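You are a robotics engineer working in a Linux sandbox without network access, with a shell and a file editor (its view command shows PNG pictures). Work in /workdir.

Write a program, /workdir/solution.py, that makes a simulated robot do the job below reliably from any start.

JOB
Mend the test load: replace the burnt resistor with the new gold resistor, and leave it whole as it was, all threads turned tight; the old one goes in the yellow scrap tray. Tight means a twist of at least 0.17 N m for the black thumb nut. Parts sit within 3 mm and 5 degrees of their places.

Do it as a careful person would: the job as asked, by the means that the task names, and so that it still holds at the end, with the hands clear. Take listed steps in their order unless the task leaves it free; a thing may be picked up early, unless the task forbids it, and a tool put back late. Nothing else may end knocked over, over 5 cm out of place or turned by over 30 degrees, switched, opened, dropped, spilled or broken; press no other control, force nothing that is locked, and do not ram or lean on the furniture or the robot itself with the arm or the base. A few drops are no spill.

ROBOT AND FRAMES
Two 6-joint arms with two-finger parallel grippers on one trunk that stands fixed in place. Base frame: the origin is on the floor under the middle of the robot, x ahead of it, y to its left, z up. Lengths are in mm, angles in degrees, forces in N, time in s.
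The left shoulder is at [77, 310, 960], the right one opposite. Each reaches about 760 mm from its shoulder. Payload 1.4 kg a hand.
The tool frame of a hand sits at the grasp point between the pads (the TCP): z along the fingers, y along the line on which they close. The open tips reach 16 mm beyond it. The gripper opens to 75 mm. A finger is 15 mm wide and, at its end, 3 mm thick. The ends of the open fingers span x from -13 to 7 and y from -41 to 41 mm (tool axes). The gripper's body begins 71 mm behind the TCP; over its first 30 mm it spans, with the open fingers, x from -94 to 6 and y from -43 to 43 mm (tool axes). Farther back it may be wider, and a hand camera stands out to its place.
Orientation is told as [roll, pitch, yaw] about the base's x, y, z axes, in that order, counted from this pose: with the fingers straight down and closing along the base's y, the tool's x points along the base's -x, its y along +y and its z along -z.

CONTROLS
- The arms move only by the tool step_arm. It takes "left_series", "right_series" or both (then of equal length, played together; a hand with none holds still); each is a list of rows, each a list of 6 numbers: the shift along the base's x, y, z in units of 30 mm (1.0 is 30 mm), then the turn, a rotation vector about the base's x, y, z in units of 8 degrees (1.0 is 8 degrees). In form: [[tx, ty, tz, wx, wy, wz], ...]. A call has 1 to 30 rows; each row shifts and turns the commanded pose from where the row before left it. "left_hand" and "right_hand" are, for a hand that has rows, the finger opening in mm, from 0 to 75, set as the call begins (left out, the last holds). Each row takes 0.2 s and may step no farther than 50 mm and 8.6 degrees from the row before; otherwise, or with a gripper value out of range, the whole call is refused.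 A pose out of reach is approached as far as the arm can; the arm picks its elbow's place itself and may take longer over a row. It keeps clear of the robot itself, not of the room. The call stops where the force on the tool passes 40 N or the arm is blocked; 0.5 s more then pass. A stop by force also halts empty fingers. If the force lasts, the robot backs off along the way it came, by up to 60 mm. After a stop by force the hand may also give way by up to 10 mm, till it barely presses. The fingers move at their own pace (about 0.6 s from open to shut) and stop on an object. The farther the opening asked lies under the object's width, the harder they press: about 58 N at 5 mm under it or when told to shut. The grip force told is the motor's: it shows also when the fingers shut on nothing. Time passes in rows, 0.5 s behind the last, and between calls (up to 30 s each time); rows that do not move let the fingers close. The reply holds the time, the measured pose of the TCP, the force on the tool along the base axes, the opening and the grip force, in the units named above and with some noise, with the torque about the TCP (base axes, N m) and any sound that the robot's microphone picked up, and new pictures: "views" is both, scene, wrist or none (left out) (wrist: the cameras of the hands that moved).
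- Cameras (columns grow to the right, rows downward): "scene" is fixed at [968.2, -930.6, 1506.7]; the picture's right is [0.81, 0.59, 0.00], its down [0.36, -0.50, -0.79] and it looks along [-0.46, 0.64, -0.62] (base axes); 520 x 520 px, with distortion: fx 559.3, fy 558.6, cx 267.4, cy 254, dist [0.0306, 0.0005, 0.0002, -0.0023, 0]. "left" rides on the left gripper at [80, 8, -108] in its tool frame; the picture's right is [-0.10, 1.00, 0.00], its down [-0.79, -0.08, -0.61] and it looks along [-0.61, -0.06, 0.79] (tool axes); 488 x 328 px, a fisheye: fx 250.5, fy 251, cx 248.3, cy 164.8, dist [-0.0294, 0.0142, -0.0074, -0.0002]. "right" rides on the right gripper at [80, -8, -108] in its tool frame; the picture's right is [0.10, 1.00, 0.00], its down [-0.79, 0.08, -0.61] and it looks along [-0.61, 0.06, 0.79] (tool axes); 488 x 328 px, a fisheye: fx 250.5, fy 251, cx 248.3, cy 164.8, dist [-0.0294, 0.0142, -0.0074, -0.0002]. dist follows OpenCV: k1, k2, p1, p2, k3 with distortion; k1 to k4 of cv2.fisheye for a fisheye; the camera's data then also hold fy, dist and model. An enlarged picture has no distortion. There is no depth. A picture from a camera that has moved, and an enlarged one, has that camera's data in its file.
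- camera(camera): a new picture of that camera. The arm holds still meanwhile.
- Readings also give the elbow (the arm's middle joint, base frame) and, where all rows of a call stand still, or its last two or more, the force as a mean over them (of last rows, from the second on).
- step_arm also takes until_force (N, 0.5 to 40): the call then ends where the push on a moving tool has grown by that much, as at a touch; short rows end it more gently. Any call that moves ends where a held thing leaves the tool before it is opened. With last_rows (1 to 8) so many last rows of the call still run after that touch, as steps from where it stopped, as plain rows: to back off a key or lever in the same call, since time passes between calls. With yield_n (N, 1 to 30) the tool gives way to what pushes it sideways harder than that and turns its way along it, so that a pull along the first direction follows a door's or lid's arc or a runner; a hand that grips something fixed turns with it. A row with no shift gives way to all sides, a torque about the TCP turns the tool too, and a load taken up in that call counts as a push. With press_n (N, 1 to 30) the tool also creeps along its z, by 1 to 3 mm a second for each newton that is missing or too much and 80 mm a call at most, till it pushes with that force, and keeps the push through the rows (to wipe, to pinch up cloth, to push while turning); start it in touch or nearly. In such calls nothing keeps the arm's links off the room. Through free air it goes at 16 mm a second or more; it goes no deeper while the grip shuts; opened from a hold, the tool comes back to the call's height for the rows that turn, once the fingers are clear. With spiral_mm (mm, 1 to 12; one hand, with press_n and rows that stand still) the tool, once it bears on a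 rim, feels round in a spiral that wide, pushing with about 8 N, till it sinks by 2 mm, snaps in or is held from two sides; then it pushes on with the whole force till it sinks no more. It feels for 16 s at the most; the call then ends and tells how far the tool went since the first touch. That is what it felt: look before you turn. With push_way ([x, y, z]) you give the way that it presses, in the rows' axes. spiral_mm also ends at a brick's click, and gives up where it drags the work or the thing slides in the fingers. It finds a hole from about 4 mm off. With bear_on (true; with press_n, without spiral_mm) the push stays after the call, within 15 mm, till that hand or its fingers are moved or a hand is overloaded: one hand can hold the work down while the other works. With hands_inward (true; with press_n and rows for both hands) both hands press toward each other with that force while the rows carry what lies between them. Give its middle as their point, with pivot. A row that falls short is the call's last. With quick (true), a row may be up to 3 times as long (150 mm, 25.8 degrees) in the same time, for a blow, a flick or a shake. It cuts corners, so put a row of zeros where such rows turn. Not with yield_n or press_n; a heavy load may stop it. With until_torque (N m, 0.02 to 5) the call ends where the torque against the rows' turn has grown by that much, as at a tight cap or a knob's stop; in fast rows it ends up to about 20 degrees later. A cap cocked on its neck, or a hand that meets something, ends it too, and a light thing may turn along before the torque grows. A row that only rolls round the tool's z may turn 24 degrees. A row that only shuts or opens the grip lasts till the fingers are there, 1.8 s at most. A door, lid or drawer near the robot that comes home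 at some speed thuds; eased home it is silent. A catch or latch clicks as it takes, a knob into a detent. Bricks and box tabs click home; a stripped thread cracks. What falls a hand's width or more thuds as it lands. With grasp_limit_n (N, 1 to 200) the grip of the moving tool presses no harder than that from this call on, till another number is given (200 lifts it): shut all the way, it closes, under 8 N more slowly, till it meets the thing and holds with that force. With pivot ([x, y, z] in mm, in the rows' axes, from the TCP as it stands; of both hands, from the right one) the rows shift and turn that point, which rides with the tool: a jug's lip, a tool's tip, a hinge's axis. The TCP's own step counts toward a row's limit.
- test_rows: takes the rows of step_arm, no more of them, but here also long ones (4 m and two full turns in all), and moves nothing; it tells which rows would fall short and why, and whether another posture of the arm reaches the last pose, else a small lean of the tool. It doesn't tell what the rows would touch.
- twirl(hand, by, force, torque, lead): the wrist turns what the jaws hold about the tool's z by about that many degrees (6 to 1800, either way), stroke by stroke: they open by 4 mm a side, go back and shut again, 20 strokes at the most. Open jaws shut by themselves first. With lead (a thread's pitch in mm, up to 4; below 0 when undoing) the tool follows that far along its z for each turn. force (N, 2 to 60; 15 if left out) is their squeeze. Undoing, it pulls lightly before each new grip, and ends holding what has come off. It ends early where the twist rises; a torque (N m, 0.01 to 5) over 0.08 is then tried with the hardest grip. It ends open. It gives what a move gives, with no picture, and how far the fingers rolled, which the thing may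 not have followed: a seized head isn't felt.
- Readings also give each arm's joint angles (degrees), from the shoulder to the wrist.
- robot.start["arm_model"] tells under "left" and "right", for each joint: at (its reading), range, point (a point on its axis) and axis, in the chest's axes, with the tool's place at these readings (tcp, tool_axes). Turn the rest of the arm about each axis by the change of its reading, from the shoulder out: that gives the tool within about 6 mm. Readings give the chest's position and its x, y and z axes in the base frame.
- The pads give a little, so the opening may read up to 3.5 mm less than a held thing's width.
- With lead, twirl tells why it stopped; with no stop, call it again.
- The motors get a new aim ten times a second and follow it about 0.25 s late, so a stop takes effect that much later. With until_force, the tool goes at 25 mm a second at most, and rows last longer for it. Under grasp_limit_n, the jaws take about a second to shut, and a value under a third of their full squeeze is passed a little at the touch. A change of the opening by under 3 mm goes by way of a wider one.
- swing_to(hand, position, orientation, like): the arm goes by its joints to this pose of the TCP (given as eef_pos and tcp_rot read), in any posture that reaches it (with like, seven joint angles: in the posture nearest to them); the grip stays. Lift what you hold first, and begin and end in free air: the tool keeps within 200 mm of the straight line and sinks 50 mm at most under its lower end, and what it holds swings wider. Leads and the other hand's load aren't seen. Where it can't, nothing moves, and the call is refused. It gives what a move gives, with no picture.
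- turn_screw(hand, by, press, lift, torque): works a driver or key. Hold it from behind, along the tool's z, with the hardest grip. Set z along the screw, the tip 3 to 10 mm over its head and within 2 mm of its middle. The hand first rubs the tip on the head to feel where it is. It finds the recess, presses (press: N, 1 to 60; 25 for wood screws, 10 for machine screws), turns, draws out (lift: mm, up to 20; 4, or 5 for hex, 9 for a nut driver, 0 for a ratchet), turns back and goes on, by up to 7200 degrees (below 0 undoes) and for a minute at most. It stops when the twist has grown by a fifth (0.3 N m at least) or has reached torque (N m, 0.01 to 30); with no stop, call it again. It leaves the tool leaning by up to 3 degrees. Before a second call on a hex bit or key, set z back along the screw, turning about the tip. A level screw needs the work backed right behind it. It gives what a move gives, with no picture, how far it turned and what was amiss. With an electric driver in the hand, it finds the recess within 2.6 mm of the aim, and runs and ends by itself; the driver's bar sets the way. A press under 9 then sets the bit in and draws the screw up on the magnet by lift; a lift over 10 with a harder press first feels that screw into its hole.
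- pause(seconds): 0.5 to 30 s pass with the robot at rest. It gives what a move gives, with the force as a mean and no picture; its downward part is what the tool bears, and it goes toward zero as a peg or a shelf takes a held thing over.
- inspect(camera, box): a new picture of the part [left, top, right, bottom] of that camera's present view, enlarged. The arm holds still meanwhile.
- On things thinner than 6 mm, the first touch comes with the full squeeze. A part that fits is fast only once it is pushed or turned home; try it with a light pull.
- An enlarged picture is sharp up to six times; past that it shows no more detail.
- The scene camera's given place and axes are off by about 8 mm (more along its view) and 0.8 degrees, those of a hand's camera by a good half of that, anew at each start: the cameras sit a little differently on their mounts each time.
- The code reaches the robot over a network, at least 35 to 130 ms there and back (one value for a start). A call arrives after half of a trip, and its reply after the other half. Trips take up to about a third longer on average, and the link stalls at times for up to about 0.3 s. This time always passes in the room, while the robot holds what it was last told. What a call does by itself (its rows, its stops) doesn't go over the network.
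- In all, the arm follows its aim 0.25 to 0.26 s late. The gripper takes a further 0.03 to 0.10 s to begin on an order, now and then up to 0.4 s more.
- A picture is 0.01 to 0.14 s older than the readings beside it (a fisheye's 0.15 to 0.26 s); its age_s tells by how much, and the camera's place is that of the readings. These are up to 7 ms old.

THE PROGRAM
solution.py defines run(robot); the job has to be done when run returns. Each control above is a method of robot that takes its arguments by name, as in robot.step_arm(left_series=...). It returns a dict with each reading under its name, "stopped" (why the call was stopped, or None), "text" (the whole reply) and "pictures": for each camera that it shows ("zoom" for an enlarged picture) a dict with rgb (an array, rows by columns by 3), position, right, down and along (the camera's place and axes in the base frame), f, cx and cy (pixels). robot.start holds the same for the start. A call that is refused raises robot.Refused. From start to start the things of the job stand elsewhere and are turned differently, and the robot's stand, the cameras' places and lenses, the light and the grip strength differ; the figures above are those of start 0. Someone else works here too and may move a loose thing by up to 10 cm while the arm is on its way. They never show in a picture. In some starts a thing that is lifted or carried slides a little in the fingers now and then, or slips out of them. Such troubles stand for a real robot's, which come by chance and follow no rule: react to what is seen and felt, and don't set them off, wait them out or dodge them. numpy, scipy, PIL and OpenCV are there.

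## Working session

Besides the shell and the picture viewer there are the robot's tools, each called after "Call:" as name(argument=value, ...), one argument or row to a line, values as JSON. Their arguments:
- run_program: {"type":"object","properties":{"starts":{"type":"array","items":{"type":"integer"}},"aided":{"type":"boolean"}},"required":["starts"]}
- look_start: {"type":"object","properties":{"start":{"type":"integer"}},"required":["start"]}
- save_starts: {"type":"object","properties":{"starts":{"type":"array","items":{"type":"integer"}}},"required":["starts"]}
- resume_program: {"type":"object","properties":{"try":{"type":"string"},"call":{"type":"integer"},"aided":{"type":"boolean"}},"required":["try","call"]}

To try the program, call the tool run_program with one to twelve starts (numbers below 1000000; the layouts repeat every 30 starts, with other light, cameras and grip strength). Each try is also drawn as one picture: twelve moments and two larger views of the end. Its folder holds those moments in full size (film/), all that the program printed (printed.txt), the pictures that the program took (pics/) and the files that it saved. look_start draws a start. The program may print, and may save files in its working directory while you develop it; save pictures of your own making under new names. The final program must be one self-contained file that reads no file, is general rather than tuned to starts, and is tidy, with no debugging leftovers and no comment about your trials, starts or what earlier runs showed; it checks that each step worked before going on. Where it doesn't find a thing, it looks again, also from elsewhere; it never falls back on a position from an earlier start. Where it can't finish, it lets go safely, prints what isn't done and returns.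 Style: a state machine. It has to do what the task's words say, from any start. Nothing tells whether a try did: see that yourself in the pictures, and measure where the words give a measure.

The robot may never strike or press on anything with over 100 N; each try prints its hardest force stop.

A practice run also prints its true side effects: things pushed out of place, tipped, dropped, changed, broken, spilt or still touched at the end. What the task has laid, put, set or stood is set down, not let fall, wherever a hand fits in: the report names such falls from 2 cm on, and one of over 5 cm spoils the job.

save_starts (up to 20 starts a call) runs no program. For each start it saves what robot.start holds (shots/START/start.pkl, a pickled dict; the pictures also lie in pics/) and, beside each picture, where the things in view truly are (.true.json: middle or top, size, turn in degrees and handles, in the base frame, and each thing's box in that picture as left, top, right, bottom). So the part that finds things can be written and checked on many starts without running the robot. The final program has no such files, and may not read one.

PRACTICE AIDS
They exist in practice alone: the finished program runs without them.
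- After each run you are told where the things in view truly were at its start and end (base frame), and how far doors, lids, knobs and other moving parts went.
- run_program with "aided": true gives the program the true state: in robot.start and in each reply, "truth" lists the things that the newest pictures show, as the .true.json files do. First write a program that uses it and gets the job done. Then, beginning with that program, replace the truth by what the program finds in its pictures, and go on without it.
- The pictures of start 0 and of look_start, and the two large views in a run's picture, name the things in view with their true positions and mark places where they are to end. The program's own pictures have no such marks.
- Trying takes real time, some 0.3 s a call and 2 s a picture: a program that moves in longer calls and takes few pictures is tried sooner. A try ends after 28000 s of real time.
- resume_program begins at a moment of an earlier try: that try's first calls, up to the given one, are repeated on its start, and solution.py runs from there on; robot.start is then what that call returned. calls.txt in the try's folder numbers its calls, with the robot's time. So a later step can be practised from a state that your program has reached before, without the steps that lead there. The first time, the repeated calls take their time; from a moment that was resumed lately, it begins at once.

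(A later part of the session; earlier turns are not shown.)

Call:
run_program(
  starts=[120,121,122,123,124,125,126,127,128,129,130,131],
)

```text
start 120: the program ran to its end; ended at 1222 s after 747 calls; force stops 0; side effects: none; picture: runs/022_start120/film.png
truly, at the start (base frame, mm): black heat sink middle [460.0, 0.0, 844.0], turned -90.0 degrees; red vented cover middle [460.0, 0.0, 864.0], turned -90.0 degrees; gold resistor middle [460.0, 42.0, 826.0], turned -90.0 degrees; gold resistor middle [545.0, 171.0, 816.0], turned -128.0 degrees; gold resistor middle [460.0, -42.0, 826.0], turned -90.0 degrees; black thumb nut middle [460.0, 72.0, 863.0], turned -90.0 degrees; black thumb nut middle [460.0, -72.0, 863.0], turned -90.0 degrees; burnt resistor middle [460.0, 0.0, 826.0], turned -90.0 degrees; scrap tray top [460.0, -175.0, 812.0], turned -90.0 degrees; yellow scrap tray middle [460.0, -175.0, 821.0], turned -90.0 degrees; test load case middle [460.0, 0.0, 835.0], turned -90.0 degrees; teal kit board middle [450.0, 0.0, 806.0], turned -90.0 degrees; flux pen middle [576.0, -386.0, 806.0], turned -88.0 degrees; flux brush middle [631.0, -254.0, 806.0], turned -10.0 degrees; tester contact arm middle [650.0, 444.0, 834.0], turned to -40.0 degrees (shut -40.0, open 0.0); coin cell tester middle [640.0, 420.0, 811.0], turned -90.0 degrees
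truly, at the end (base frame, mm): black heat sink middle [460.0, 0.0, 844.0], turned -91.0 degrees; red vented cover middle [461.0, -2.0, 864.0], turned -90.0 degrees; gold resistor middle [461.0, 41.0, 826.0], turned -90.0 degrees; gold resistor middle [460.0, -1.0, 826.0], turned -91.0 degrees; gold resistor middle [460.0, -43.0, 826.0], turned -90.0 degrees; black thumb nut middle [461.0, 71.0, 863.0], turned -98.0 degrees; black thumb nut middle [460.0, -73.0, 863.0], turned -53.0 degrees; burnt resistor middle [461.0, -184.0, 822.0], turned -136.0 degrees; scrap tray top [460.0, -176.0, 812.0], turned -90.0 degrees; test load case middle [460.0, -1.0, 835.0], turned -90.0 degrees; teal kit board middle [450.0, 0.0, 806.0], turned -90.0 degrees; yellow scrap tray middle [460.0, -176.0, 821.0], turned -90.0 degrees; coin cell marked C middle [615.0, 228.0, 802.0], turned 30.0 degrees; coin cell marked B middle [603.0, 264.0, 802.0], turned 30.0 degrees; coin cell marked A middle [615.0, 300.0, 802.0], turned 30.0 degrees; mini USB plug middle [746.0, 74.0, 811.0], turned -178.0 degrees
truly, parts that move: tester contact arm turns from -40 (shut) to 0 (open) degrees: -40 at the start, -40 to -40 on the way, -40 at the end; development board RESET button slides from 0 (shut) to 1 (open) mm: -0 at the start, -0 to -0 on the way, -0 at the end; BTN0 button slides from 0 (shut) to 1 (open) mm: -0 at the start, -0 to -0 on the way, -0 at the end; power source slide switch slides from 0 (shut) to 3 (open) mm: 0 at the start, 0 to 0 on the way, 0 at the end; BTN1 button slides from 0 (shut) to 1 (open) mm: -0 at the start, -0 to -0 on the way, -0 at the end
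The test load is mended.

start 121: the program ran to its end; ended at 1426 s after 910 calls; force stops 0; side effects: none; picture: runs/022_start121/film.png
truly, at the start (base frame, mm): black heat sink middle [410.0, -50.0, 844.0], turned -90.0 degrees; red vented cover middle [410.0, -50.0, 864.0], turned -90.0 degrees; gold resistor middle [410.0, -8.0, 826.0], turned -90.0 degrees; gold resistor middle [495.0, 137.0, 815.0], turned -34.0 degrees; gold resistor middle [410.0, -92.0, 826.0], turned -90.0 degrees; black thumb nut middle [410.0, 22.0, 863.0], turned -90.0 degrees; black thumb nut middle [410.0, -122.0, 863.0], turned -90.0 degrees; burnt resistor middle [410.0, -50.0, 826.0], turned -90.0 degrees; scrap tray top [410.0, -225.0, 812.0], turned -90.0 degrees; yellow scrap tray middle [410.0, -225.0, 821.0], turned -90.0 degrees; test load case middle [410.0, -50.0, 835.0], turned -90.0 degrees; teal kit board middle [400.0, -50.0, 806.0], turned -90.0 degrees; coin cell marked B middle [553.0, 214.0, 802.0], turned 30.0 degrees; coin cell marked A middle [565.0, 250.0, 802.0], turned 30.0 degrees; tester contact arm middle [600.0, 394.0, 834.0], turned to -40.0 degrees (shut -40.0, open 0.0); coin cell tester middle [590.0, 370.0, 811.0], turned -90.0 degrees
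truly, at the end (base frame, mm): black heat sink middle [410.0, -51.0, 844.0], turned -90.0 degrees; red vented cover middle [410.0, -50.0, 864.0], turned -90.0 degrees; gold resistor middle [410.0, -8.0, 826.0], turned -90.0 degrees; gold resistor middle [410.0, -50.0, 826.0], turned -90.0 degrees; gold resistor middle [410.0, -92.0, 826.0], turned -90.0 degrees; black thumb nut middle [410.0, 22.0, 863.0], turned 89.0 degrees; black thumb nut middle [409.0, -122.0, 863.0], turned -40.0 degrees; burnt resistor middle [407.0, -231.0, 822.0], turned -150.0 degrees; scrap tray top [410.0, -225.0, 812.0], turned -90.0 degrees; test load case middle [410.0, -50.0, 835.0], turned -90.0 degrees; teal kit board middle [400.0, -50.0, 806.0], turned -90.0 degrees; yellow scrap tray middle [410.0, -225.0, 821.0], turned -90.0 degrees; coin cell marked C middle [565.0, 178.0, 802.0], turned 30.0 degrees; coin cell marked B middle [553.0, 214.0, 802.0], turned 30.0 degrees; coin cell marked A middle [565.0, 250.0, 802.0], turned 30.0 degrees; mini USB plug middle [696.0, 24.0, 811.0], turned -178.0 degrees
truly, parts that move: tester contact arm turns from -40 (shut) to 0 (open) degrees: -40 at the start, -40 to -40 on the way, -40 at the end; BTN0 button slides from 0 (shut) to 1 (open) mm: -0 at the start, -0 to -0 on the way, -0 at the end; power source slide switch slides from 0 (shut) to 3 (open) mm: 0 at the start, 0 to 0 on the way, 0 at the end; BTN1 button slides from 0 (shut) to 1 (open) mm: -0 at the start, -0 to -0 on the way, -0 at the end; development board RESET button slides from 0 (shut) to 1 (open) mm: -0 at the start, -0 to -0 on the way, -0 at the end
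The test load is mended.

start 122: the program ran to its end; ended at 1224 s after 765 calls; force stops 0; side effects: none; picture: runs/022_start122/film.png
truly, at the start (base frame, mm): black heat sink middle [410.0, 0.0, 844.0], turned -90.0 degrees; red vented cover middle [410.0, 0.0, 864.0], turned -90.0 degrees; gold resistor middle [410.0, 42.0, 826.0], turned -90.0 degrees; gold resistor middle [365.0, 167.0, 818.0], turned 99.0 degrees; black thumb nut middle [410.0, 72.0, 863.0], turned -90.0 degrees; black thumb nut middle [410.0, -72.0, 863.0], turned -90.0 degrees; burnt resistor middle [410.0, 0.0, 826.0], turned -90.0 degrees; scrap tray top [410.0, -175.0, 812.0], turned -90.0 degrees; yellow scrap tray middle [410.0, -175.0, 821.0], turned -90.0 degrees; test load case middle [410.0, 0.0, 835.0], turned -90.0 degrees; teal kit board middle [400.0, 0.0, 806.0], turned -90.0 degrees; flux pen middle [526.0, -386.0, 806.0], turned -88.0 degrees; flux brush middle [581.0, -254.0, 806.0], turned -10.0 degrees; coin cell marked C middle [565.0, 228.0, 802.0], turned 30.0 degrees; coin cell marked B middle [553.0, 264.0, 802.0], turned 30.0 degrees; coin cell marked A middle [565.0, 300.0, 802.0], turned 30.0 degrees
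truly, at the end (base frame, mm): black heat sink middle [409.0, -1.0, 844.0], turned -90.0 degrees; red vented cover middle [411.0, -1.0, 864.0], turned -90.0 degrees; gold resistor middle [410.0, 41.0, 826.0], turned -90.0 degrees; gold resistor middle [410.0, -1.0, 826.0], turned -90.0 degrees; gold resistor middle [410.0, -43.0, 826.0], turned -90.0 degrees; black thumb nut middle [411.0, 71.0, 863.0], turned 69.0 degrees; black thumb nut middle [410.0, -73.0, 863.0], turned 15.0 degrees; burnt resistor middle [409.0, -181.0, 822.0], turned -150.0 degrees; scrap tray top [410.0, -175.0, 812.0], turned -90.0 degrees; test load case middle [410.0, -1.0, 835.0], turned -90.0 degrees; teal kit board middle [400.0, 0.0, 806.0], turned -90.0 degrees; yellow scrap tray middle [410.0, -175.0, 821.0], turned -90.0 degrees; coin cell marked C middle [565.0, 228.0, 802.0], turned 30.0 degrees; coin cell marked B middle [553.0, 264.0, 802.0], turned 30.0 degrees; test load leaflet middle [389.0, -589.0, 933.0], turned -88.0 degrees; coin cell marked A middle [565.0, 300.0, 802.0], turned 30.0 degrees
truly, parts that move: power source slide switch slides from 0 (shut) to 3 (open) mm: 0 at the start, 0 to 0 on the way, 0 at the end; BTN1 button slides from 0 (shut) to 1 (open) mm: -0 at the start, -0 to -0 on the way, -0 at the end; BTN0 button slides from 0 (shut) to 1 (open) mm: -0 at the start, -0 to -0 on the way, -0 at the end; tester contact arm turns from -40 (shut) to 0 (open) degrees: -40 at the start, -40 to -40 on the way, -40 at the end; development board RESET button slides from 0 (shut) to 1 (open) mm: -0 at the start, -0 to -0 on the way, -0 at the end
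The test load is mended.

start 123: the program ran to its end; ended at 1256 s after 746 calls; force stops 0; side effects: none; picture: runs/022_start123/film.png
truly, at the start (base frame, mm): black heat sink middle [410.0, 100.0, 844.0], turned -90.0 degrees; red vented cover middle [410.0, 100.0, 864.0], turned -90.0 degrees; gold resistor middle [410.0, 142.0, 826.0], turned -90.0 degrees; gold resistor middle [323.0, 258.0, 818.0], turned 82.0 degrees; black thumb nut middle [410.0, 172.0, 863.0], turned -90.0 degrees; black thumb nut middle [410.0, 28.0, 863.0], turned -90.0 degrees; burnt resistor middle [410.0, 100.0, 826.0], turned -90.0 degrees; scrap tray top [410.0, -75.0, 812.0], turned -90.0 degrees; test load case middle [410.0, 100.0, 835.0], turned -90.0 degrees; yellow scrap tray middle [410.0, -75.0, 821.0], turned -90.0 degrees; teal kit board middle [400.0, 100.0, 806.0], turned -90.0 degrees; coin cell marked C middle [565.0, 328.0, 802.0], turned 30.0 degrees; coin cell marked B middle [553.0, 364.0, 802.0], turned 30.0 degrees; flux pen middle [526.0, -286.0, 806.0], turned -88.0 degrees; flux brush middle [581.0, -154.0, 806.0], turned -10.0 degrees; coin cell marked A middle [565.0, 400.0, 802.0], turned 30.0 degrees
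truly, at the end (base frame, mm): black heat sink middle [411.0, 100.0, 844.0], turned -90.0 degrees; red vented cover middle [411.0, 99.0, 864.0], turned -90.0 degrees; gold resistor middle [411.0, 142.0, 826.0], turned -90.0 degrees; gold resistor middle [410.0, 100.0, 826.0], turned -90.0 degrees; gold resistor middle [410.0, 58.0, 826.0], turned -90.0 degrees; black thumb nut middle [411.0, 172.0, 863.0], turned 68.0 degrees; black thumb nut middle [410.0, 28.0, 863.0], turned -82.0 degrees; burnt resistor middle [414.0, -83.0, 822.0], turned -135.0 degrees; scrap tray top [410.0, -75.0, 812.0], turned -90.0 degrees; test load case middle [410.0, 100.0, 835.0], turned -90.0 degrees; teal kit board middle [400.0, 100.0, 806.0], turned -90.0 degrees; yellow scrap tray middle [410.0, -75.0, 821.0], turned -90.0 degrees; test load leaflet middle [397.0, -454.0, 933.0], turned -89.0 degrees; coin cell marked C middle [565.0, 328.0, 802.0], turned 30.0 degrees; coin cell marked B middle [553.0, 364.0, 802.0], turned 30.0 degrees; coin cell marked A middle [565.0, 400.0, 802.0], turned 30.0 degrees
truly, parts that move: tester contact arm turns from -40 (shut) to 0 (open) degrees: -40 at the start, -40 to -40 on the way, -40 at the end
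Could not fit the new resistor: the arm was stopped: stopped in row 22 (left hand): the held thing left the tool; the commanded pose is now the measured one
The test load is mended.

start 124: the program ran to its end; ended at 1224 s after 746 calls; force stops 0; side effects: none; picture: runs/022_start124/film.png
truly, at the start (base frame, mm): black heat sink middle [510.0, 150.0, 844.0], turned -90.0 degrees; red vented cover middle [510.0, 150.0, 864.0], turned -90.0 degrees; gold resistor middle [510.0, 192.0, 826.0], turned -90.0 degrees; gold resistor middle [430.0, 177.0, 818.0], turned 30.0 degrees; gold resistor middle [510.0, 108.0, 826.0], turned -90.0 degrees; black thumb nut middle [510.0, 222.0, 863.0], turned -90.0 degrees; black thumb nut middle [510.0, 78.0, 863.0], turned -90.0 degrees; burnt resistor middle [510.0, 150.0, 826.0], turned -90.0 degrees; test load leaflet middle [488.0, -409.0, 933.0], turned -91.0 degrees; test load case middle [510.0, 150.0, 835.0], turned -90.0 degrees; teal kit board middle [500.0, 150.0, 806.0], turned -90.0 degrees; flux pen middle [626.0, -235.0, 806.0], turned -88.0 degrees; yellow scrap tray middle [510.0, -25.0, 821.0], turned -90.0 degrees; blue heat mat middle [700.0, -235.0, 801.0], turned -90.0 degrees; blue repair board middle [705.0, -235.0, 804.0], turned -90.0 degrees; flux brush middle [681.0, -103.0, 806.0], turned -10.0 degrees
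truly, at the end (base frame, mm): black heat sink middle [511.0, 150.0, 844.0], turned -90.0 degrees; red vented cover middle [510.0, 150.0, 864.0], turned -90.0 degrees; gold resistor middle [510.0, 192.0, 826.0], turned -90.0 degrees; gold resistor middle [510.0, 150.0, 826.0], turned -90.0 degrees; gold resistor middle [510.0, 108.0, 826.0], turned -90.0 degrees; black thumb nut middle [511.0, 222.0, 863.0], turned -63.0 degrees; black thumb nut middle [510.0, 78.0, 863.0], turned -14.0 degrees; burnt resistor middle [513.0, -30.0, 822.0], turned -120.0 degrees; scrap tray top [510.0, -25.0, 812.0], turned -90.0 degrees; test load case middle [510.0, 150.0, 835.0], turned -90.0 degrees; test load leaflet middle [488.0, -409.0, 933.0], turned -91.0 degrees; teal kit board middle [500.0, 150.0, 806.0], turned -90.0 degrees; yellow scrap tray middle [510.0, -25.0, 821.0], turned -90.0 degrees; flux pen middle [626.0, -235.0, 806.0], turned -88.0 degrees; coin cell marked C middle [665.0, 378.0, 802.0], turned 30.0 degrees; coin cell marked B middle [653.0, 414.0, 802.0], turned 30.0 degrees
truly, parts that move: tester contact arm turns from -40 (shut) to 0 (open) degrees: -40 at the start, -40 to -40 on the way, -40 at the end; power source slide switch slides from 0 (shut) to 3 (open) mm: 0 at the start, 0 to 0 on the way, 0 at the end
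The test load is mended.

start 125: the program ran to its end; ended at 1139 s after 728 calls; force stops 0; side effects: none; picture: runs/022_start125/film.png
truly, at the start (base frame, mm): black heat sink middle [510.0, 100.0, 844.0], turned -90.0 degrees; red vented cover middle [510.0, 100.0, 864.0], turned -90.0 degrees; gold resistor middle [510.0, 142.0, 826.0], turned -90.0 degrees; gold resistor middle [407.0, 98.0, 816.0], turned 136.0 degrees; gold resistor middle [510.0, 58.0, 826.0], turned -90.0 degrees; black thumb nut middle [510.0, 172.0, 863.0], turned -90.0 degrees; black thumb nut middle [510.0, 28.0, 863.0], turned -90.0 degrees; burnt resistor middle [510.0, 100.0, 826.0], turned -90.0 degrees; scrap tray top [510.0, -75.0, 812.0], turned -90.0 degrees; test load case middle [510.0, 100.0, 835.0], turned -90.0 degrees; teal kit board middle [500.0, 100.0, 806.0], turned -90.0 degrees; yellow scrap tray middle [510.0, -75.0, 821.0], turned -90.0 degrees
truly, at the end (base frame, mm): black heat sink middle [510.0, 100.0, 844.0], turned -90.0 degrees; red vented cover middle [511.0, 99.0, 864.0], turned -90.0 degrees; gold resistor middle [511.0, 142.0, 826.0], turned -90.0 degrees; gold resistor middle [510.0, 100.0, 826.0], turned -90.0 degrees; gold resistor middle [510.0, 58.0, 826.0], turned -90.0 degrees; black thumb nut middle [511.0, 172.0, 863.0], turned 75.0 degrees; black thumb nut middle [510.0, 28.0, 863.0], turned 30.0 degrees; burnt resistor middle [516.0, -87.0, 822.0], turned -135.0 degrees; scrap tray top [510.0, -75.0, 812.0], turned -90.0 degrees; test load case middle [510.0, 100.0, 835.0], turned -90.0 degrees; teal kit board middle [500.0, 100.0, 806.0], turned -90.0 degrees; yellow scrap tray middle [510.0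, -75.0, 821.0], turned -90.0 degrees; coin cell marked C middle [665.0, 328.0, 802.0], turned 30.0 degrees; test load leaflet middle [493.0, -453.0, 933.0], turned -92.0 degrees; coin cell marked B middle [653.0, 364.0, 802.0], turned 30.0 degrees; coin cell marked A middle [665.0, 400.0, 802.0], turned 30.0 degrees
truly, parts that move: BTN0 button slides from 0 (shut) to 1 (open) mm: -0 at the start, -0 to -0 on the way, -0 at the end; power source slide switch slides from 0 (shut) to 3 (open) mm: 0 at the start, 0 to 0 on the way, 0 at the end; BTN1 button slides from 0 (shut) to 1 (open) mm: -0 at the start, -0 to -0 on the way, -0 at the end; tester contact arm turns from -40 (shut) to 0 (open) degrees: -40 at the start, -40 to -40 on the way, -40 at the end; development board RESET button slides from 0 (shut) to 1 (open) mm: -0 at the start, -0 to -0 on the way, -0 at the end
The test load is mended.

start 126: the program ran to its end; ended at 1179 s after 709 calls; force stops 0; side effects: none; picture: runs/022_start126/film.png
truly, at the start (base frame, mm): red vented cover middle [460.0, 150.0, 864.0], turned -90.0 degrees; gold resistor middle [460.0, 192.0, 826.0], turned -90.0 degrees; gold resistor middle [508.0, 359.0, 818.0], turned -86.0 degrees; gold resistor middle [460.0, 108.0, 826.0], turned -90.0 degrees; black thumb nut middle [460.0, 222.0, 863.0], turned -90.0 degrees; black thumb nut middle [460.0, 78.0, 863.0], turned -90.0 degrees; burnt resistor middle [460.0, 150.0, 826.0], turned -90.0 degrees; scrap tray top [460.0, -25.0, 812.0], turned -90.0 degrees; test load leaflet middle [428.0, -441.0, 933.0], turned -92.0 degrees; flux pen middle [576.0, -235.0, 806.0], turned -88.0 degrees; yellow scrap tray middle [460.0, -25.0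, 821.0], turned -90.0 degrees; blue heat mat middle [650.0, -235.0, 801.0], turned -90.0 degrees; blue repair board middle [655.0, -235.0, 804.0], turned -90.0 degrees; flux brush middle [631.0, -103.0, 806.0], turned -10.0 degrees; soldering iron cord middle [708.0, -403.0, 807.0]
truly, at the end (base frame, mm): black heat sink middle [461.0, 151.0, 844.0], turned -90.0 degrees; red vented cover middle [461.0, 149.0, 864.0], turned -90.0 degrees; gold resistor middle [461.0, 192.0, 826.0], turned -90.0 degrees; gold resistor middle [461.0, 150.0, 826.0], turned -91.0 degrees; gold resistor middle [460.0, 108.0, 826.0], turned -90.0 degrees; black thumb nut middle [461.0, 222.0, 863.0], turned 88.0 degrees; black thumb nut middle [460.0, 78.0, 863.0], turned -73.0 degrees; burnt resistor middle [460.0, -28.0, 822.0], turned -135.0 degrees; scrap tray top [460.0, -25.0, 812.0], turned -90.0 degrees; test load leaflet middle [428.0, -441.0, 933.0], turned -92.0 degrees; test load case middle [461.0, 150.0, 835.0], turned -90.0 degrees; teal kit board middle [450.0, 150.0, 806.0], turned -90.0 degrees; yellow scrap tray middle [460.0, -25.0, 821.0], turned -90.0 degrees; flux pen middle [576.0, -235.0, 806.0], turned -88.0 degrees; blue heat mat middle [650.0, -235.0, 801.0], turned -90.0 degrees; blue repair board middle [655.0, -235.0, 804.0], turned -90.0 degrees
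truly, parts that move: BTN0 button slides from 0 (shut) to 1 (open) mm: -0 at the start, -0 to -0 on the way, -0 at the end; tester contact arm turns from -40 (shut) to 0 (open) degrees: -40 at the start, -40 to -40 on the way, -40 at the end; power source slide switch slides from 0 (shut) to 3 (open) mm: 0 at the start, 0 to 0 on the way, 0 at the end
Could not fit the heat sink: the heat sink does not show where it should be
The test load is mended.

start 127: the program ran to its end; ended at 1188 s after 716 calls; force stops 0; side effects: none; picture: runs/022_start127/film.png
truly, at the start (base frame, mm): black heat sink middle [410.0, 0.0, 844.0], turned -90.0 degrees; red vented cover middle [410.0, 0.0, 864.0], turned -90.0 degrees; gold resistor middle [410.0, 42.0, 826.0], turned -90.0 degrees; gold resistor middle [354.0, 118.0, 818.0], turned -108.0 degrees; gold resistor middle [410.0, -42.0, 826.0], turned -90.0 degrees; black thumb nut middle [410.0, 72.0, 863.0], turned -90.0 degrees; black thumb nut middle [410.0, -72.0, 863.0], turned -90.0 degrees; burnt resistor middle [410.0, 0.0, 826.0], turned -90.0 degrees; scrap tray top [456.0, -155.0, 812.0], turned 99.0 degrees; test load case middle [410.0, 0.0, 835.0], turned -90.0 degrees; teal kit board middle [400.0, 0.0, 806.0], turned -90.0 degrees; yellow scrap tray middle [456.0, -155.0, 821.0], turned 99.0 degrees; coin cell marked B middle [553.0, 264.0, 802.0], turned 30.0 degrees; coin cell marked A middle [565.0, 300.0, 802.0], turned 30.0 degrees; coin cell marked C middle [565.0, 228.0, 802.0], turned 30.0 degrees; coin cell tester middle [590.0, 420.0, 811.0], turned -90.0 degrees
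truly, at the end (base frame, mm): black heat sink middle [410.0, -1.0, 844.0], turned -90.0 degrees; red vented cover middle [410.0, -1.0, 864.0], turned -90.0 degrees; gold resistor middle [410.0, 41.0, 826.0], turned -90.0 degrees; gold resistor middle [410.0, -1.0, 826.0], turned -90.0 degrees; gold resistor middle [410.0, -43.0, 826.0], turned -90.0 degrees; black thumb nut middle [411.0, 71.0, 863.0], turned 116.0 degrees; black thumb nut middle [410.0, -73.0, 863.0], turned -5.0 degrees; burnt resistor middle [456.0, -161.0, 822.0], turned -141.0 degrees; scrap tray top [456.0, -155.0, 812.0], turned 99.0 degrees; test load case middle [410.0, -1.0, 835.0], turned -90.0 degrees; teal kit board middle [400.0, 0.0, 806.0], turned -90.0 degrees; yellow scrap tray middle [456.0, -155.0, 821.0], turned 99.0 degrees; coin cell marked C middle [565.0, 228.0, 802.0], turned 30.0 degrees; coin cell marked B middle [553.0, 264.0, 802.0], turned 30.0 degrees; test load leaflet middle [395.0, -560.0, 933.0], turned -90.0 degrees; coin cell marked A middle [565.0, 300.0, 802.0], turned 30.0 degrees
truly, parts that move: tester contact arm turns from -40 (shut) to 0 (open) degrees: -40 at the start, -40 to -40 on the way, -40 at the end; BTN0 button slides from 0 (shut) to 1 (open) mm: -0 at the start, -0 to -0 on the way, -0 at the end; BTN1 button slides from 0 (shut) to 1 (open) mm: -0 at the start, -0 to -0 on the way, -0 at the end; power source slide switch slides from 0 (shut) to 3 (open) mm: 0 at the start, 0 to 0 on the way, 0 at the end
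The test load is mended.

start 128: the program ran to its end; ended at 1194 s after 759 calls; force stops 0; side effects: none; picture: runs/022_start128/film.png
truly, at the start (base frame, mm): black heat sink middle [410.0, 150.0, 844.0], turned -90.0 degrees; red vented cover middle [410.0, 150.0, 864.0], turned -90.0 degrees; gold resistor middle [410.0, 192.0, 826.0], turned -90.0 degrees; gold resistor middle [292.0, 111.0, 809.0], turned 177.0 degrees; black thumb nut middle [410.0, 222.0, 863.0], turned -90.0 degrees; black thumb nut middle [410.0, 78.0, 863.0], turned -90.0 degrees; burnt resistor middle [410.0, 150.0, 826.0], turned -90.0 degrees; scrap tray top [410.0, -25.0, 812.0], turned -90.0 degrees; test load leaflet middle [388.0, -417.0, 933.0], turned -89.0 degrees; test load case middle [410.0, 150.0, 835.0], turned -90.0 degrees; teal kit board middle [400.0, 150.0, 806.0], turned -90.0 degrees; coin cell marked C middle [565.0, 378.0, 802.0], turned 30.0 degrees; coin cell marked B middle [553.0, 414.0, 802.0], turned 30.0 degrees; yellow scrap tray middle [410.0, -25.0, 821.0], turned -90.0 degrees; flux pen middle [526.0, -235.0, 806.0], turned -88.0 degrees
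truly, at the end (base frame, mm): black heat sink middle [411.0, 150.0, 844.0], turned -91.0 degrees; red vented cover middle [411.0, 149.0, 864.0], turned -90.0 degrees; gold resistor middle [411.0, 192.0, 826.0], turned -90.0 degrees; gold resistor middle [411.0, 150.0, 826.0], turned -90.0 degrees; gold resistor middle [410.0, 108.0, 826.0], turned -90.0 degrees; black thumb nut middle [411.0, 222.0, 863.0], turned 53.0 degrees; black thumb nut middle [410.0, 78.0, 863.0], turned 25.0 degrees; burnt resistor middle [415.0, -26.0, 822.0], turned -134.0 degrees; scrap tray top [410.0, -25.0, 812.0], turned -90.0 degrees; test load case middle [411.0, 150.0, 835.0], turned -90.0 degrees; teal kit board middle [400.0, 150.0, 806.0], turned -90.0 degrees; yellow scrap tray middle [410.0, -25.0, 821.0], turned -90.0 degrees; test load leaflet middle [388.0, -417.0, 933.0], turned -89.0 degrees; coin cell marked C middle [565.0, 378.0, 802.0], turned 30.0 degrees; coin cell marked B middle [553.0, 414.0, 802.0], turned 30.0 degrees; dark red radio development board middle [698.0, 155.0, 808.0], turned 2.0 degrees
truly, parts that move: tester contact arm turns from -40 (shut) to 0 (open) degrees: -40 at the start, -40 to -40 on the way, -40 at the end; power source slide switch slides from 0 (shut) to 3 (open) mm: 0 at the start, 0 to 0 on the way, 0 at the end; BTN0 button slides from 0 (shut) to 1 (open) mm: -0 at the start, -0 to -0 on the way, -0 at the end
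Could not fit the left thumb nut: the left thumb nut does not show where it should be
The test load is mended.

start 129: the program ran to its end; ended at 1207 s after 773 calls; force stops 0; side effects: none; picture: runs/022_start129/film.png
truly, at the start (base frame, mm): black heat sink middle [460.0, 0.0, 844.0], turned -90.0 degrees; red vented cover middle [460.0, 0.0, 864.0], turned -90.0 degrees; gold resistor middle [460.0, 42.0, 826.0], turned -90.0 degrees; gold resistor middle [505.0, 256.0, 814.0], turned -130.0 degrees; black thumb nut middle [460.0, 72.0, 863.0], turned -90.0 degrees; black thumb nut middle [460.0, -72.0, 863.0], turned -90.0 degrees; burnt resistor middle [460.0, 0.0, 826.0], turned -90.0 degrees; scrap tray top [460.0, -175.0, 812.0], turned -90.0 degrees; yellow scrap tray middle [460.0, -175.0, 821.0], turned -90.0 degrees; test load case middle [460.0, 0.0, 835.0], turned -90.0 degrees; teal kit board middle [450.0, 0.0, 806.0], turned -90.0 degrees; flux pen middle [576.0, -386.0, 806.0], turned -88.0 degrees; flux brush middle [631.0, -254.0, 806.0], turned -10.0 degrees; coin cell marked C middle [615.0, 228.0, 802.0], turned 30.0 degrees; coin cell marked B middle [603.0, 264.0, 802.0], turned 30.0 degrees
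truly, at the end (base frame, mm): black heat sink middle [452.0, -4.0, 847.0], turned -96.0 degrees; red vented cover middle [453.0, -5.0, 867.0], turned -96.0 degrees; gold resistor middle [456.0, 37.0, 828.0], turned -96.0 degrees; gold resistor middle [452.0, -5.0, 829.0], turned -96.0 degrees; gold resistor middle [447.0, -46.0, 830.0], turned -96.0 degrees; black thumb nut middle [460.0, 68.0, 863.0], turned 66.0 degrees; black thumb nut middle [444.0, -75.0, 867.0], turned -3.0 degrees; burnt resistor middle [460.0, -182.0, 822.0], turned -136.0 degrees; scrap tray top [460.0, -176.0, 812.0], turned -90.0 degrees; test load case middle [452.0, -4.0, 838.0], turned -96.0 degrees; teal kit board middle [450.0, 0.0, 806.0], turned -90.0 degrees; yellow scrap tray middle [460.0, -176.0, 821.0], turned -90.0 degrees; coin cell marked C middle [615.0, 228.0, 802.0], turned 30.0 degrees; coin cell marked B middle [603.0, 264.0, 802.0], turned 30.0 degrees; coin cell marked A middle [615.0, 300.0, 802.0], turned 30.0 degrees; mini USB plug middle [746.0, 74.0, 811.0], turned -178.0 degrees
truly, parts that move: power source slide switch slides from 0 (shut) to 3 (open) mm: 0 at the start, 0 to 0 on the way, 0 at the end; tester contact arm turns from -40 (shut) to 0 (open) degrees: -40 at the start, -40 to -40 on the way, -40 at the end; development board RESET button slides from 0 (shut) to 1 (open) mm: -0 at the start, -0 to -0 on the way, -0 at the end; BTN1 button slides from 0 (shut) to 1 (open) mm: -0 at the start, -0 to -0 on the way, -0 at the end; BTN0 button slides from 0 (shut) to 1 (open) mm: -0 at the start, -0 to -0 on the way, -0 at the end; HALT key slides from 0 (shut) to 2 (open) mm: -0 at the start, -0 to -0 on the way, -0 at the end; top drawer unit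 drawer slides from 0 (shut) to 455 (open) mm: 0 at the start, 0 to 0 on the way, 0 at the end
Could not fit the right thumb nut: the arm did not get where it was sent
Could not fit the right thumb nut: the arm was stopped: stopped in row 5 (left hand): the held thing left the tool; the commanded pose is now the measured one
The test load is mended.

start 130: the program ran to its end; ended at 1114 s after 699 calls; force stops 0; side effects: none; picture: runs/022_start130/film.png
truly, at the start (base frame, mm): black heat sink middle [360.0, 100.0, 844.0], turned -90.0 degrees; red vented cover middle [360.0, 100.0, 864.0], turned -90.0 degrees; gold resistor middle [360.0, 142.0, 826.0], turned -90.0 degrees; gold resistor middle [288.0, 320.0, 818.0], turned -78.0 degrees; gold resistor middle [360.0, 58.0, 826.0], turned -90.0 degrees; black thumb nut middle [360.0, 172.0, 863.0], turned -90.0 degrees; black thumb nut middle [360.0, 28.0, 863.0], turned -90.0 degrees; burnt resistor middle [360.0, 100.0, 826.0], turned -90.0 degrees; scrap tray top [360.0, -75.0, 812.0], turned -90.0 degrees; flux pen middle [476.0, -285.0, 806.0], turned -88.0 degrees; blue heat mat middle [550.0, -285.0, 801.0], turned -90.0 degrees; blue repair board middle [555.0, -285.0, 804.0], turned -90.0 degrees; flux brush middle [531.0, -153.0, 806.0], turned -10.0 degrees; clogged fume filter middle [680.0, -272.0, 882.0], turned -90.0 degrees; soldering iron cord middle [608.0, -453.0, 807.0]; fume fan middle [700.0, -272.0, 869.0], turned -90.0 degrees
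truly, at the end (base frame, mm): black heat sink middle [362.0, 99.0, 844.0], turned -90.0 degrees; red vented cover middle [361.0, 100.0, 864.0], turned -90.0 degrees; gold resistor middle [361.0, 141.0, 826.0], turned -90.0 degrees; gold resistor middle [361.0, 99.0, 826.0], turned -90.0 degrees; gold resistor middle [361.0, 57.0, 826.0], turned -90.0 degrees; black thumb nut middle [361.0, 171.0, 863.0], turned 68.0 degrees; black thumb nut middle [361.0, 27.0, 863.0], turned 77.0 degrees; burnt resistor middle [361.0, -79.0, 822.0], turned -135.0 degrees; scrap tray top [360.0, -75.0, 812.0], turned -90.0 degrees; flux pen middle [476.0, -285.0, 806.0], turned -88.0 degrees; blue heat mat middle [550.0, -285.0, 801.0], turned -90.0 degrees; blue repair board middle [555.0, -285.0, 804.0], turned -90.0 degrees; flux brush middle [531.0, -153.0, 806.0], turned -10.0 degrees; clogged fume filter middle [680.0, -272.0, 882.0], turned -90.0 degrees; test load case middle [361.0, 99.0, 835.0], turned -90.0 degrees; soldering iron cord middle [608.0, -453.0, 807.0]
truly, parts that move: tester contact arm turns from -40 (shut) to 0 (open) degrees: -40 at the start, -40 to -40 on the way, -40 at the end; fume fan switch turns from -12 (shut) to 12 (open) degrees: -12 at the start, -12 to -12 on the way, -12 at the end
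Could not take off the left thumb nut: the arm did not get where it was sent
The test load is mended.

start 131: the program ran to its end; ended at 1257 s after 771 calls; force stops 0; side effects: none; picture: runs/022_start131/film.png
truly, at the start (base frame, mm): black heat sink middle [410.0, 0.0, 844.0], turned -90.0 degrees; red vented cover middle [410.0, 0.0, 864.0], turned -90.0 degrees; gold resistor middle [410.0, 42.0, 826.0], turned -90.0 degrees; gold resistor middle [476.0, 167.0, 818.0], turned 16.0 degrees; gold resistor middle [410.0, -42.0, 826.0], turned -90.0 degrees; black thumb nut middle [410.0, 72.0, 863.0], turned -90.0 degrees; black thumb nut middle [410.0, -72.0, 863.0], turned -90.0 degrees; burnt resistor middle [410.0, 0.0, 826.0], turned -90.0 degrees; scrap tray top [410.0, -175.0, 812.0], turned -90.0 degrees; yellow scrap tray middle [410.0, -175.0, 821.0], turned -90.0 degrees; test load case middle [410.0, 0.0, 835.0], turned -90.0 degrees; teal kit board middle [400.0, 0.0, 806.0], turned -90.0 degrees; coin cell marked B middle [553.0, 264.0, 802.0], turned 30.0 degrees; coin cell marked A middle [565.0, 300.0, 802.0], turned 30.0 degrees; coin cell marked C middle [565.0, 228.0, 802.0], turned 30.0 degrees; coin cell tester middle [590.0, 420.0, 811.0], turned -90.0 degrees
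truly, at the end (base frame, mm): black heat sink middle [411.0, -2.0, 844.0], turned -90.0 degrees; red vented cover middle [411.0, -2.0, 864.0], turned -90.0 degrees; gold resistor middle [411.0, 41.0, 826.0], turned -90.0 degrees; gold resistor middle [410.0, -1.0, 826.0], turned -90.0 degrees; gold resistor middle [410.0, -43.0, 826.0], turned -90.0 degrees; black thumb nut middle [411.0, 71.0, 863.0], turned 50.0 degrees; black thumb nut middle [410.0, -73.0, 863.0], turned 10.0 degrees; burnt resistor middle [412.0, -180.0, 822.0], turned -150.0 degrees; scrap tray top [410.0, -176.0, 812.0], turned -90.0 degrees; test load case middle [410.0, -1.0, 835.0], turned -90.0 degrees; teal kit board middle [400.0, 0.0, 806.0], turned -90.0 degrees; yellow scrap tray middle [410.0, -176.0, 821.0], turned -90.0 degrees; coin cell marked C middle [565.0, 228.0, 802.0], turned 30.0 degrees; coin cell marked B middle [553.0, 264.0, 802.0], turned 30.0 degrees; test load leaflet middle [385.0, -576.0, 933.0], turned -92.0 degrees; coin cell marked A middle [565.0, 300.0, 802.0], turned 30.0 degrees
truly, parts that move: tester contact arm turns from -40 (shut) to 0 (open) degrees: -40 at the start, -40 to -40 on the way, -40 at the end; power source slide switch slides from 0 (shut) to 3 (open) mm: 0 at the start, 0 to 0 on the way, 0 at the end; BTN0 button slides from 0 (shut) to 1 (open) mm: -0 at the start, -0 to -0 on the way, -0 at the end; BTN1 button slides from 0 (shut) to 1 (open) mm: -0 at the start, -0 to -0 on the way, -0 at the end
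The test load is mended.
```

```bash
cd /workdir; ls; ls runs | tail -15; ls runs/022_start129; cat runs/022_start129/printed.txt; wc -l solution.py src/*
```

```text
dev
old
pics
runs
shots
solution.py
src
start0
tab.py
tmp
019_start53
019_start56
019_start57
022_start120
022_start121
022_start122
022_start123
022_start124
022_start125
022_start126
022_start127
022_start128
022_start129
022_start130
022_start131
calls.txt
film
film.png
pics
printed.txt
solution.py
Could not fit the right thumb nut: the arm did not get where it was sent
Could not fit the right thumb nut: the arm was stopped: stopped in row 5 (left hand): the held thing left the tool; the commanded pose is now the measured one
The test load is mended.
  2017 solution.py
    90 src/a_geom.py
   129 src/b_shapes.py
    55 src/c_parts.py
   163 src/d_view.py
   146 src/e_chain.py
   209 src/f_arm.py
   662 src/g_bench.py
    89 src/h_swing.py
   474 src/i_job.py
  4034 total
```

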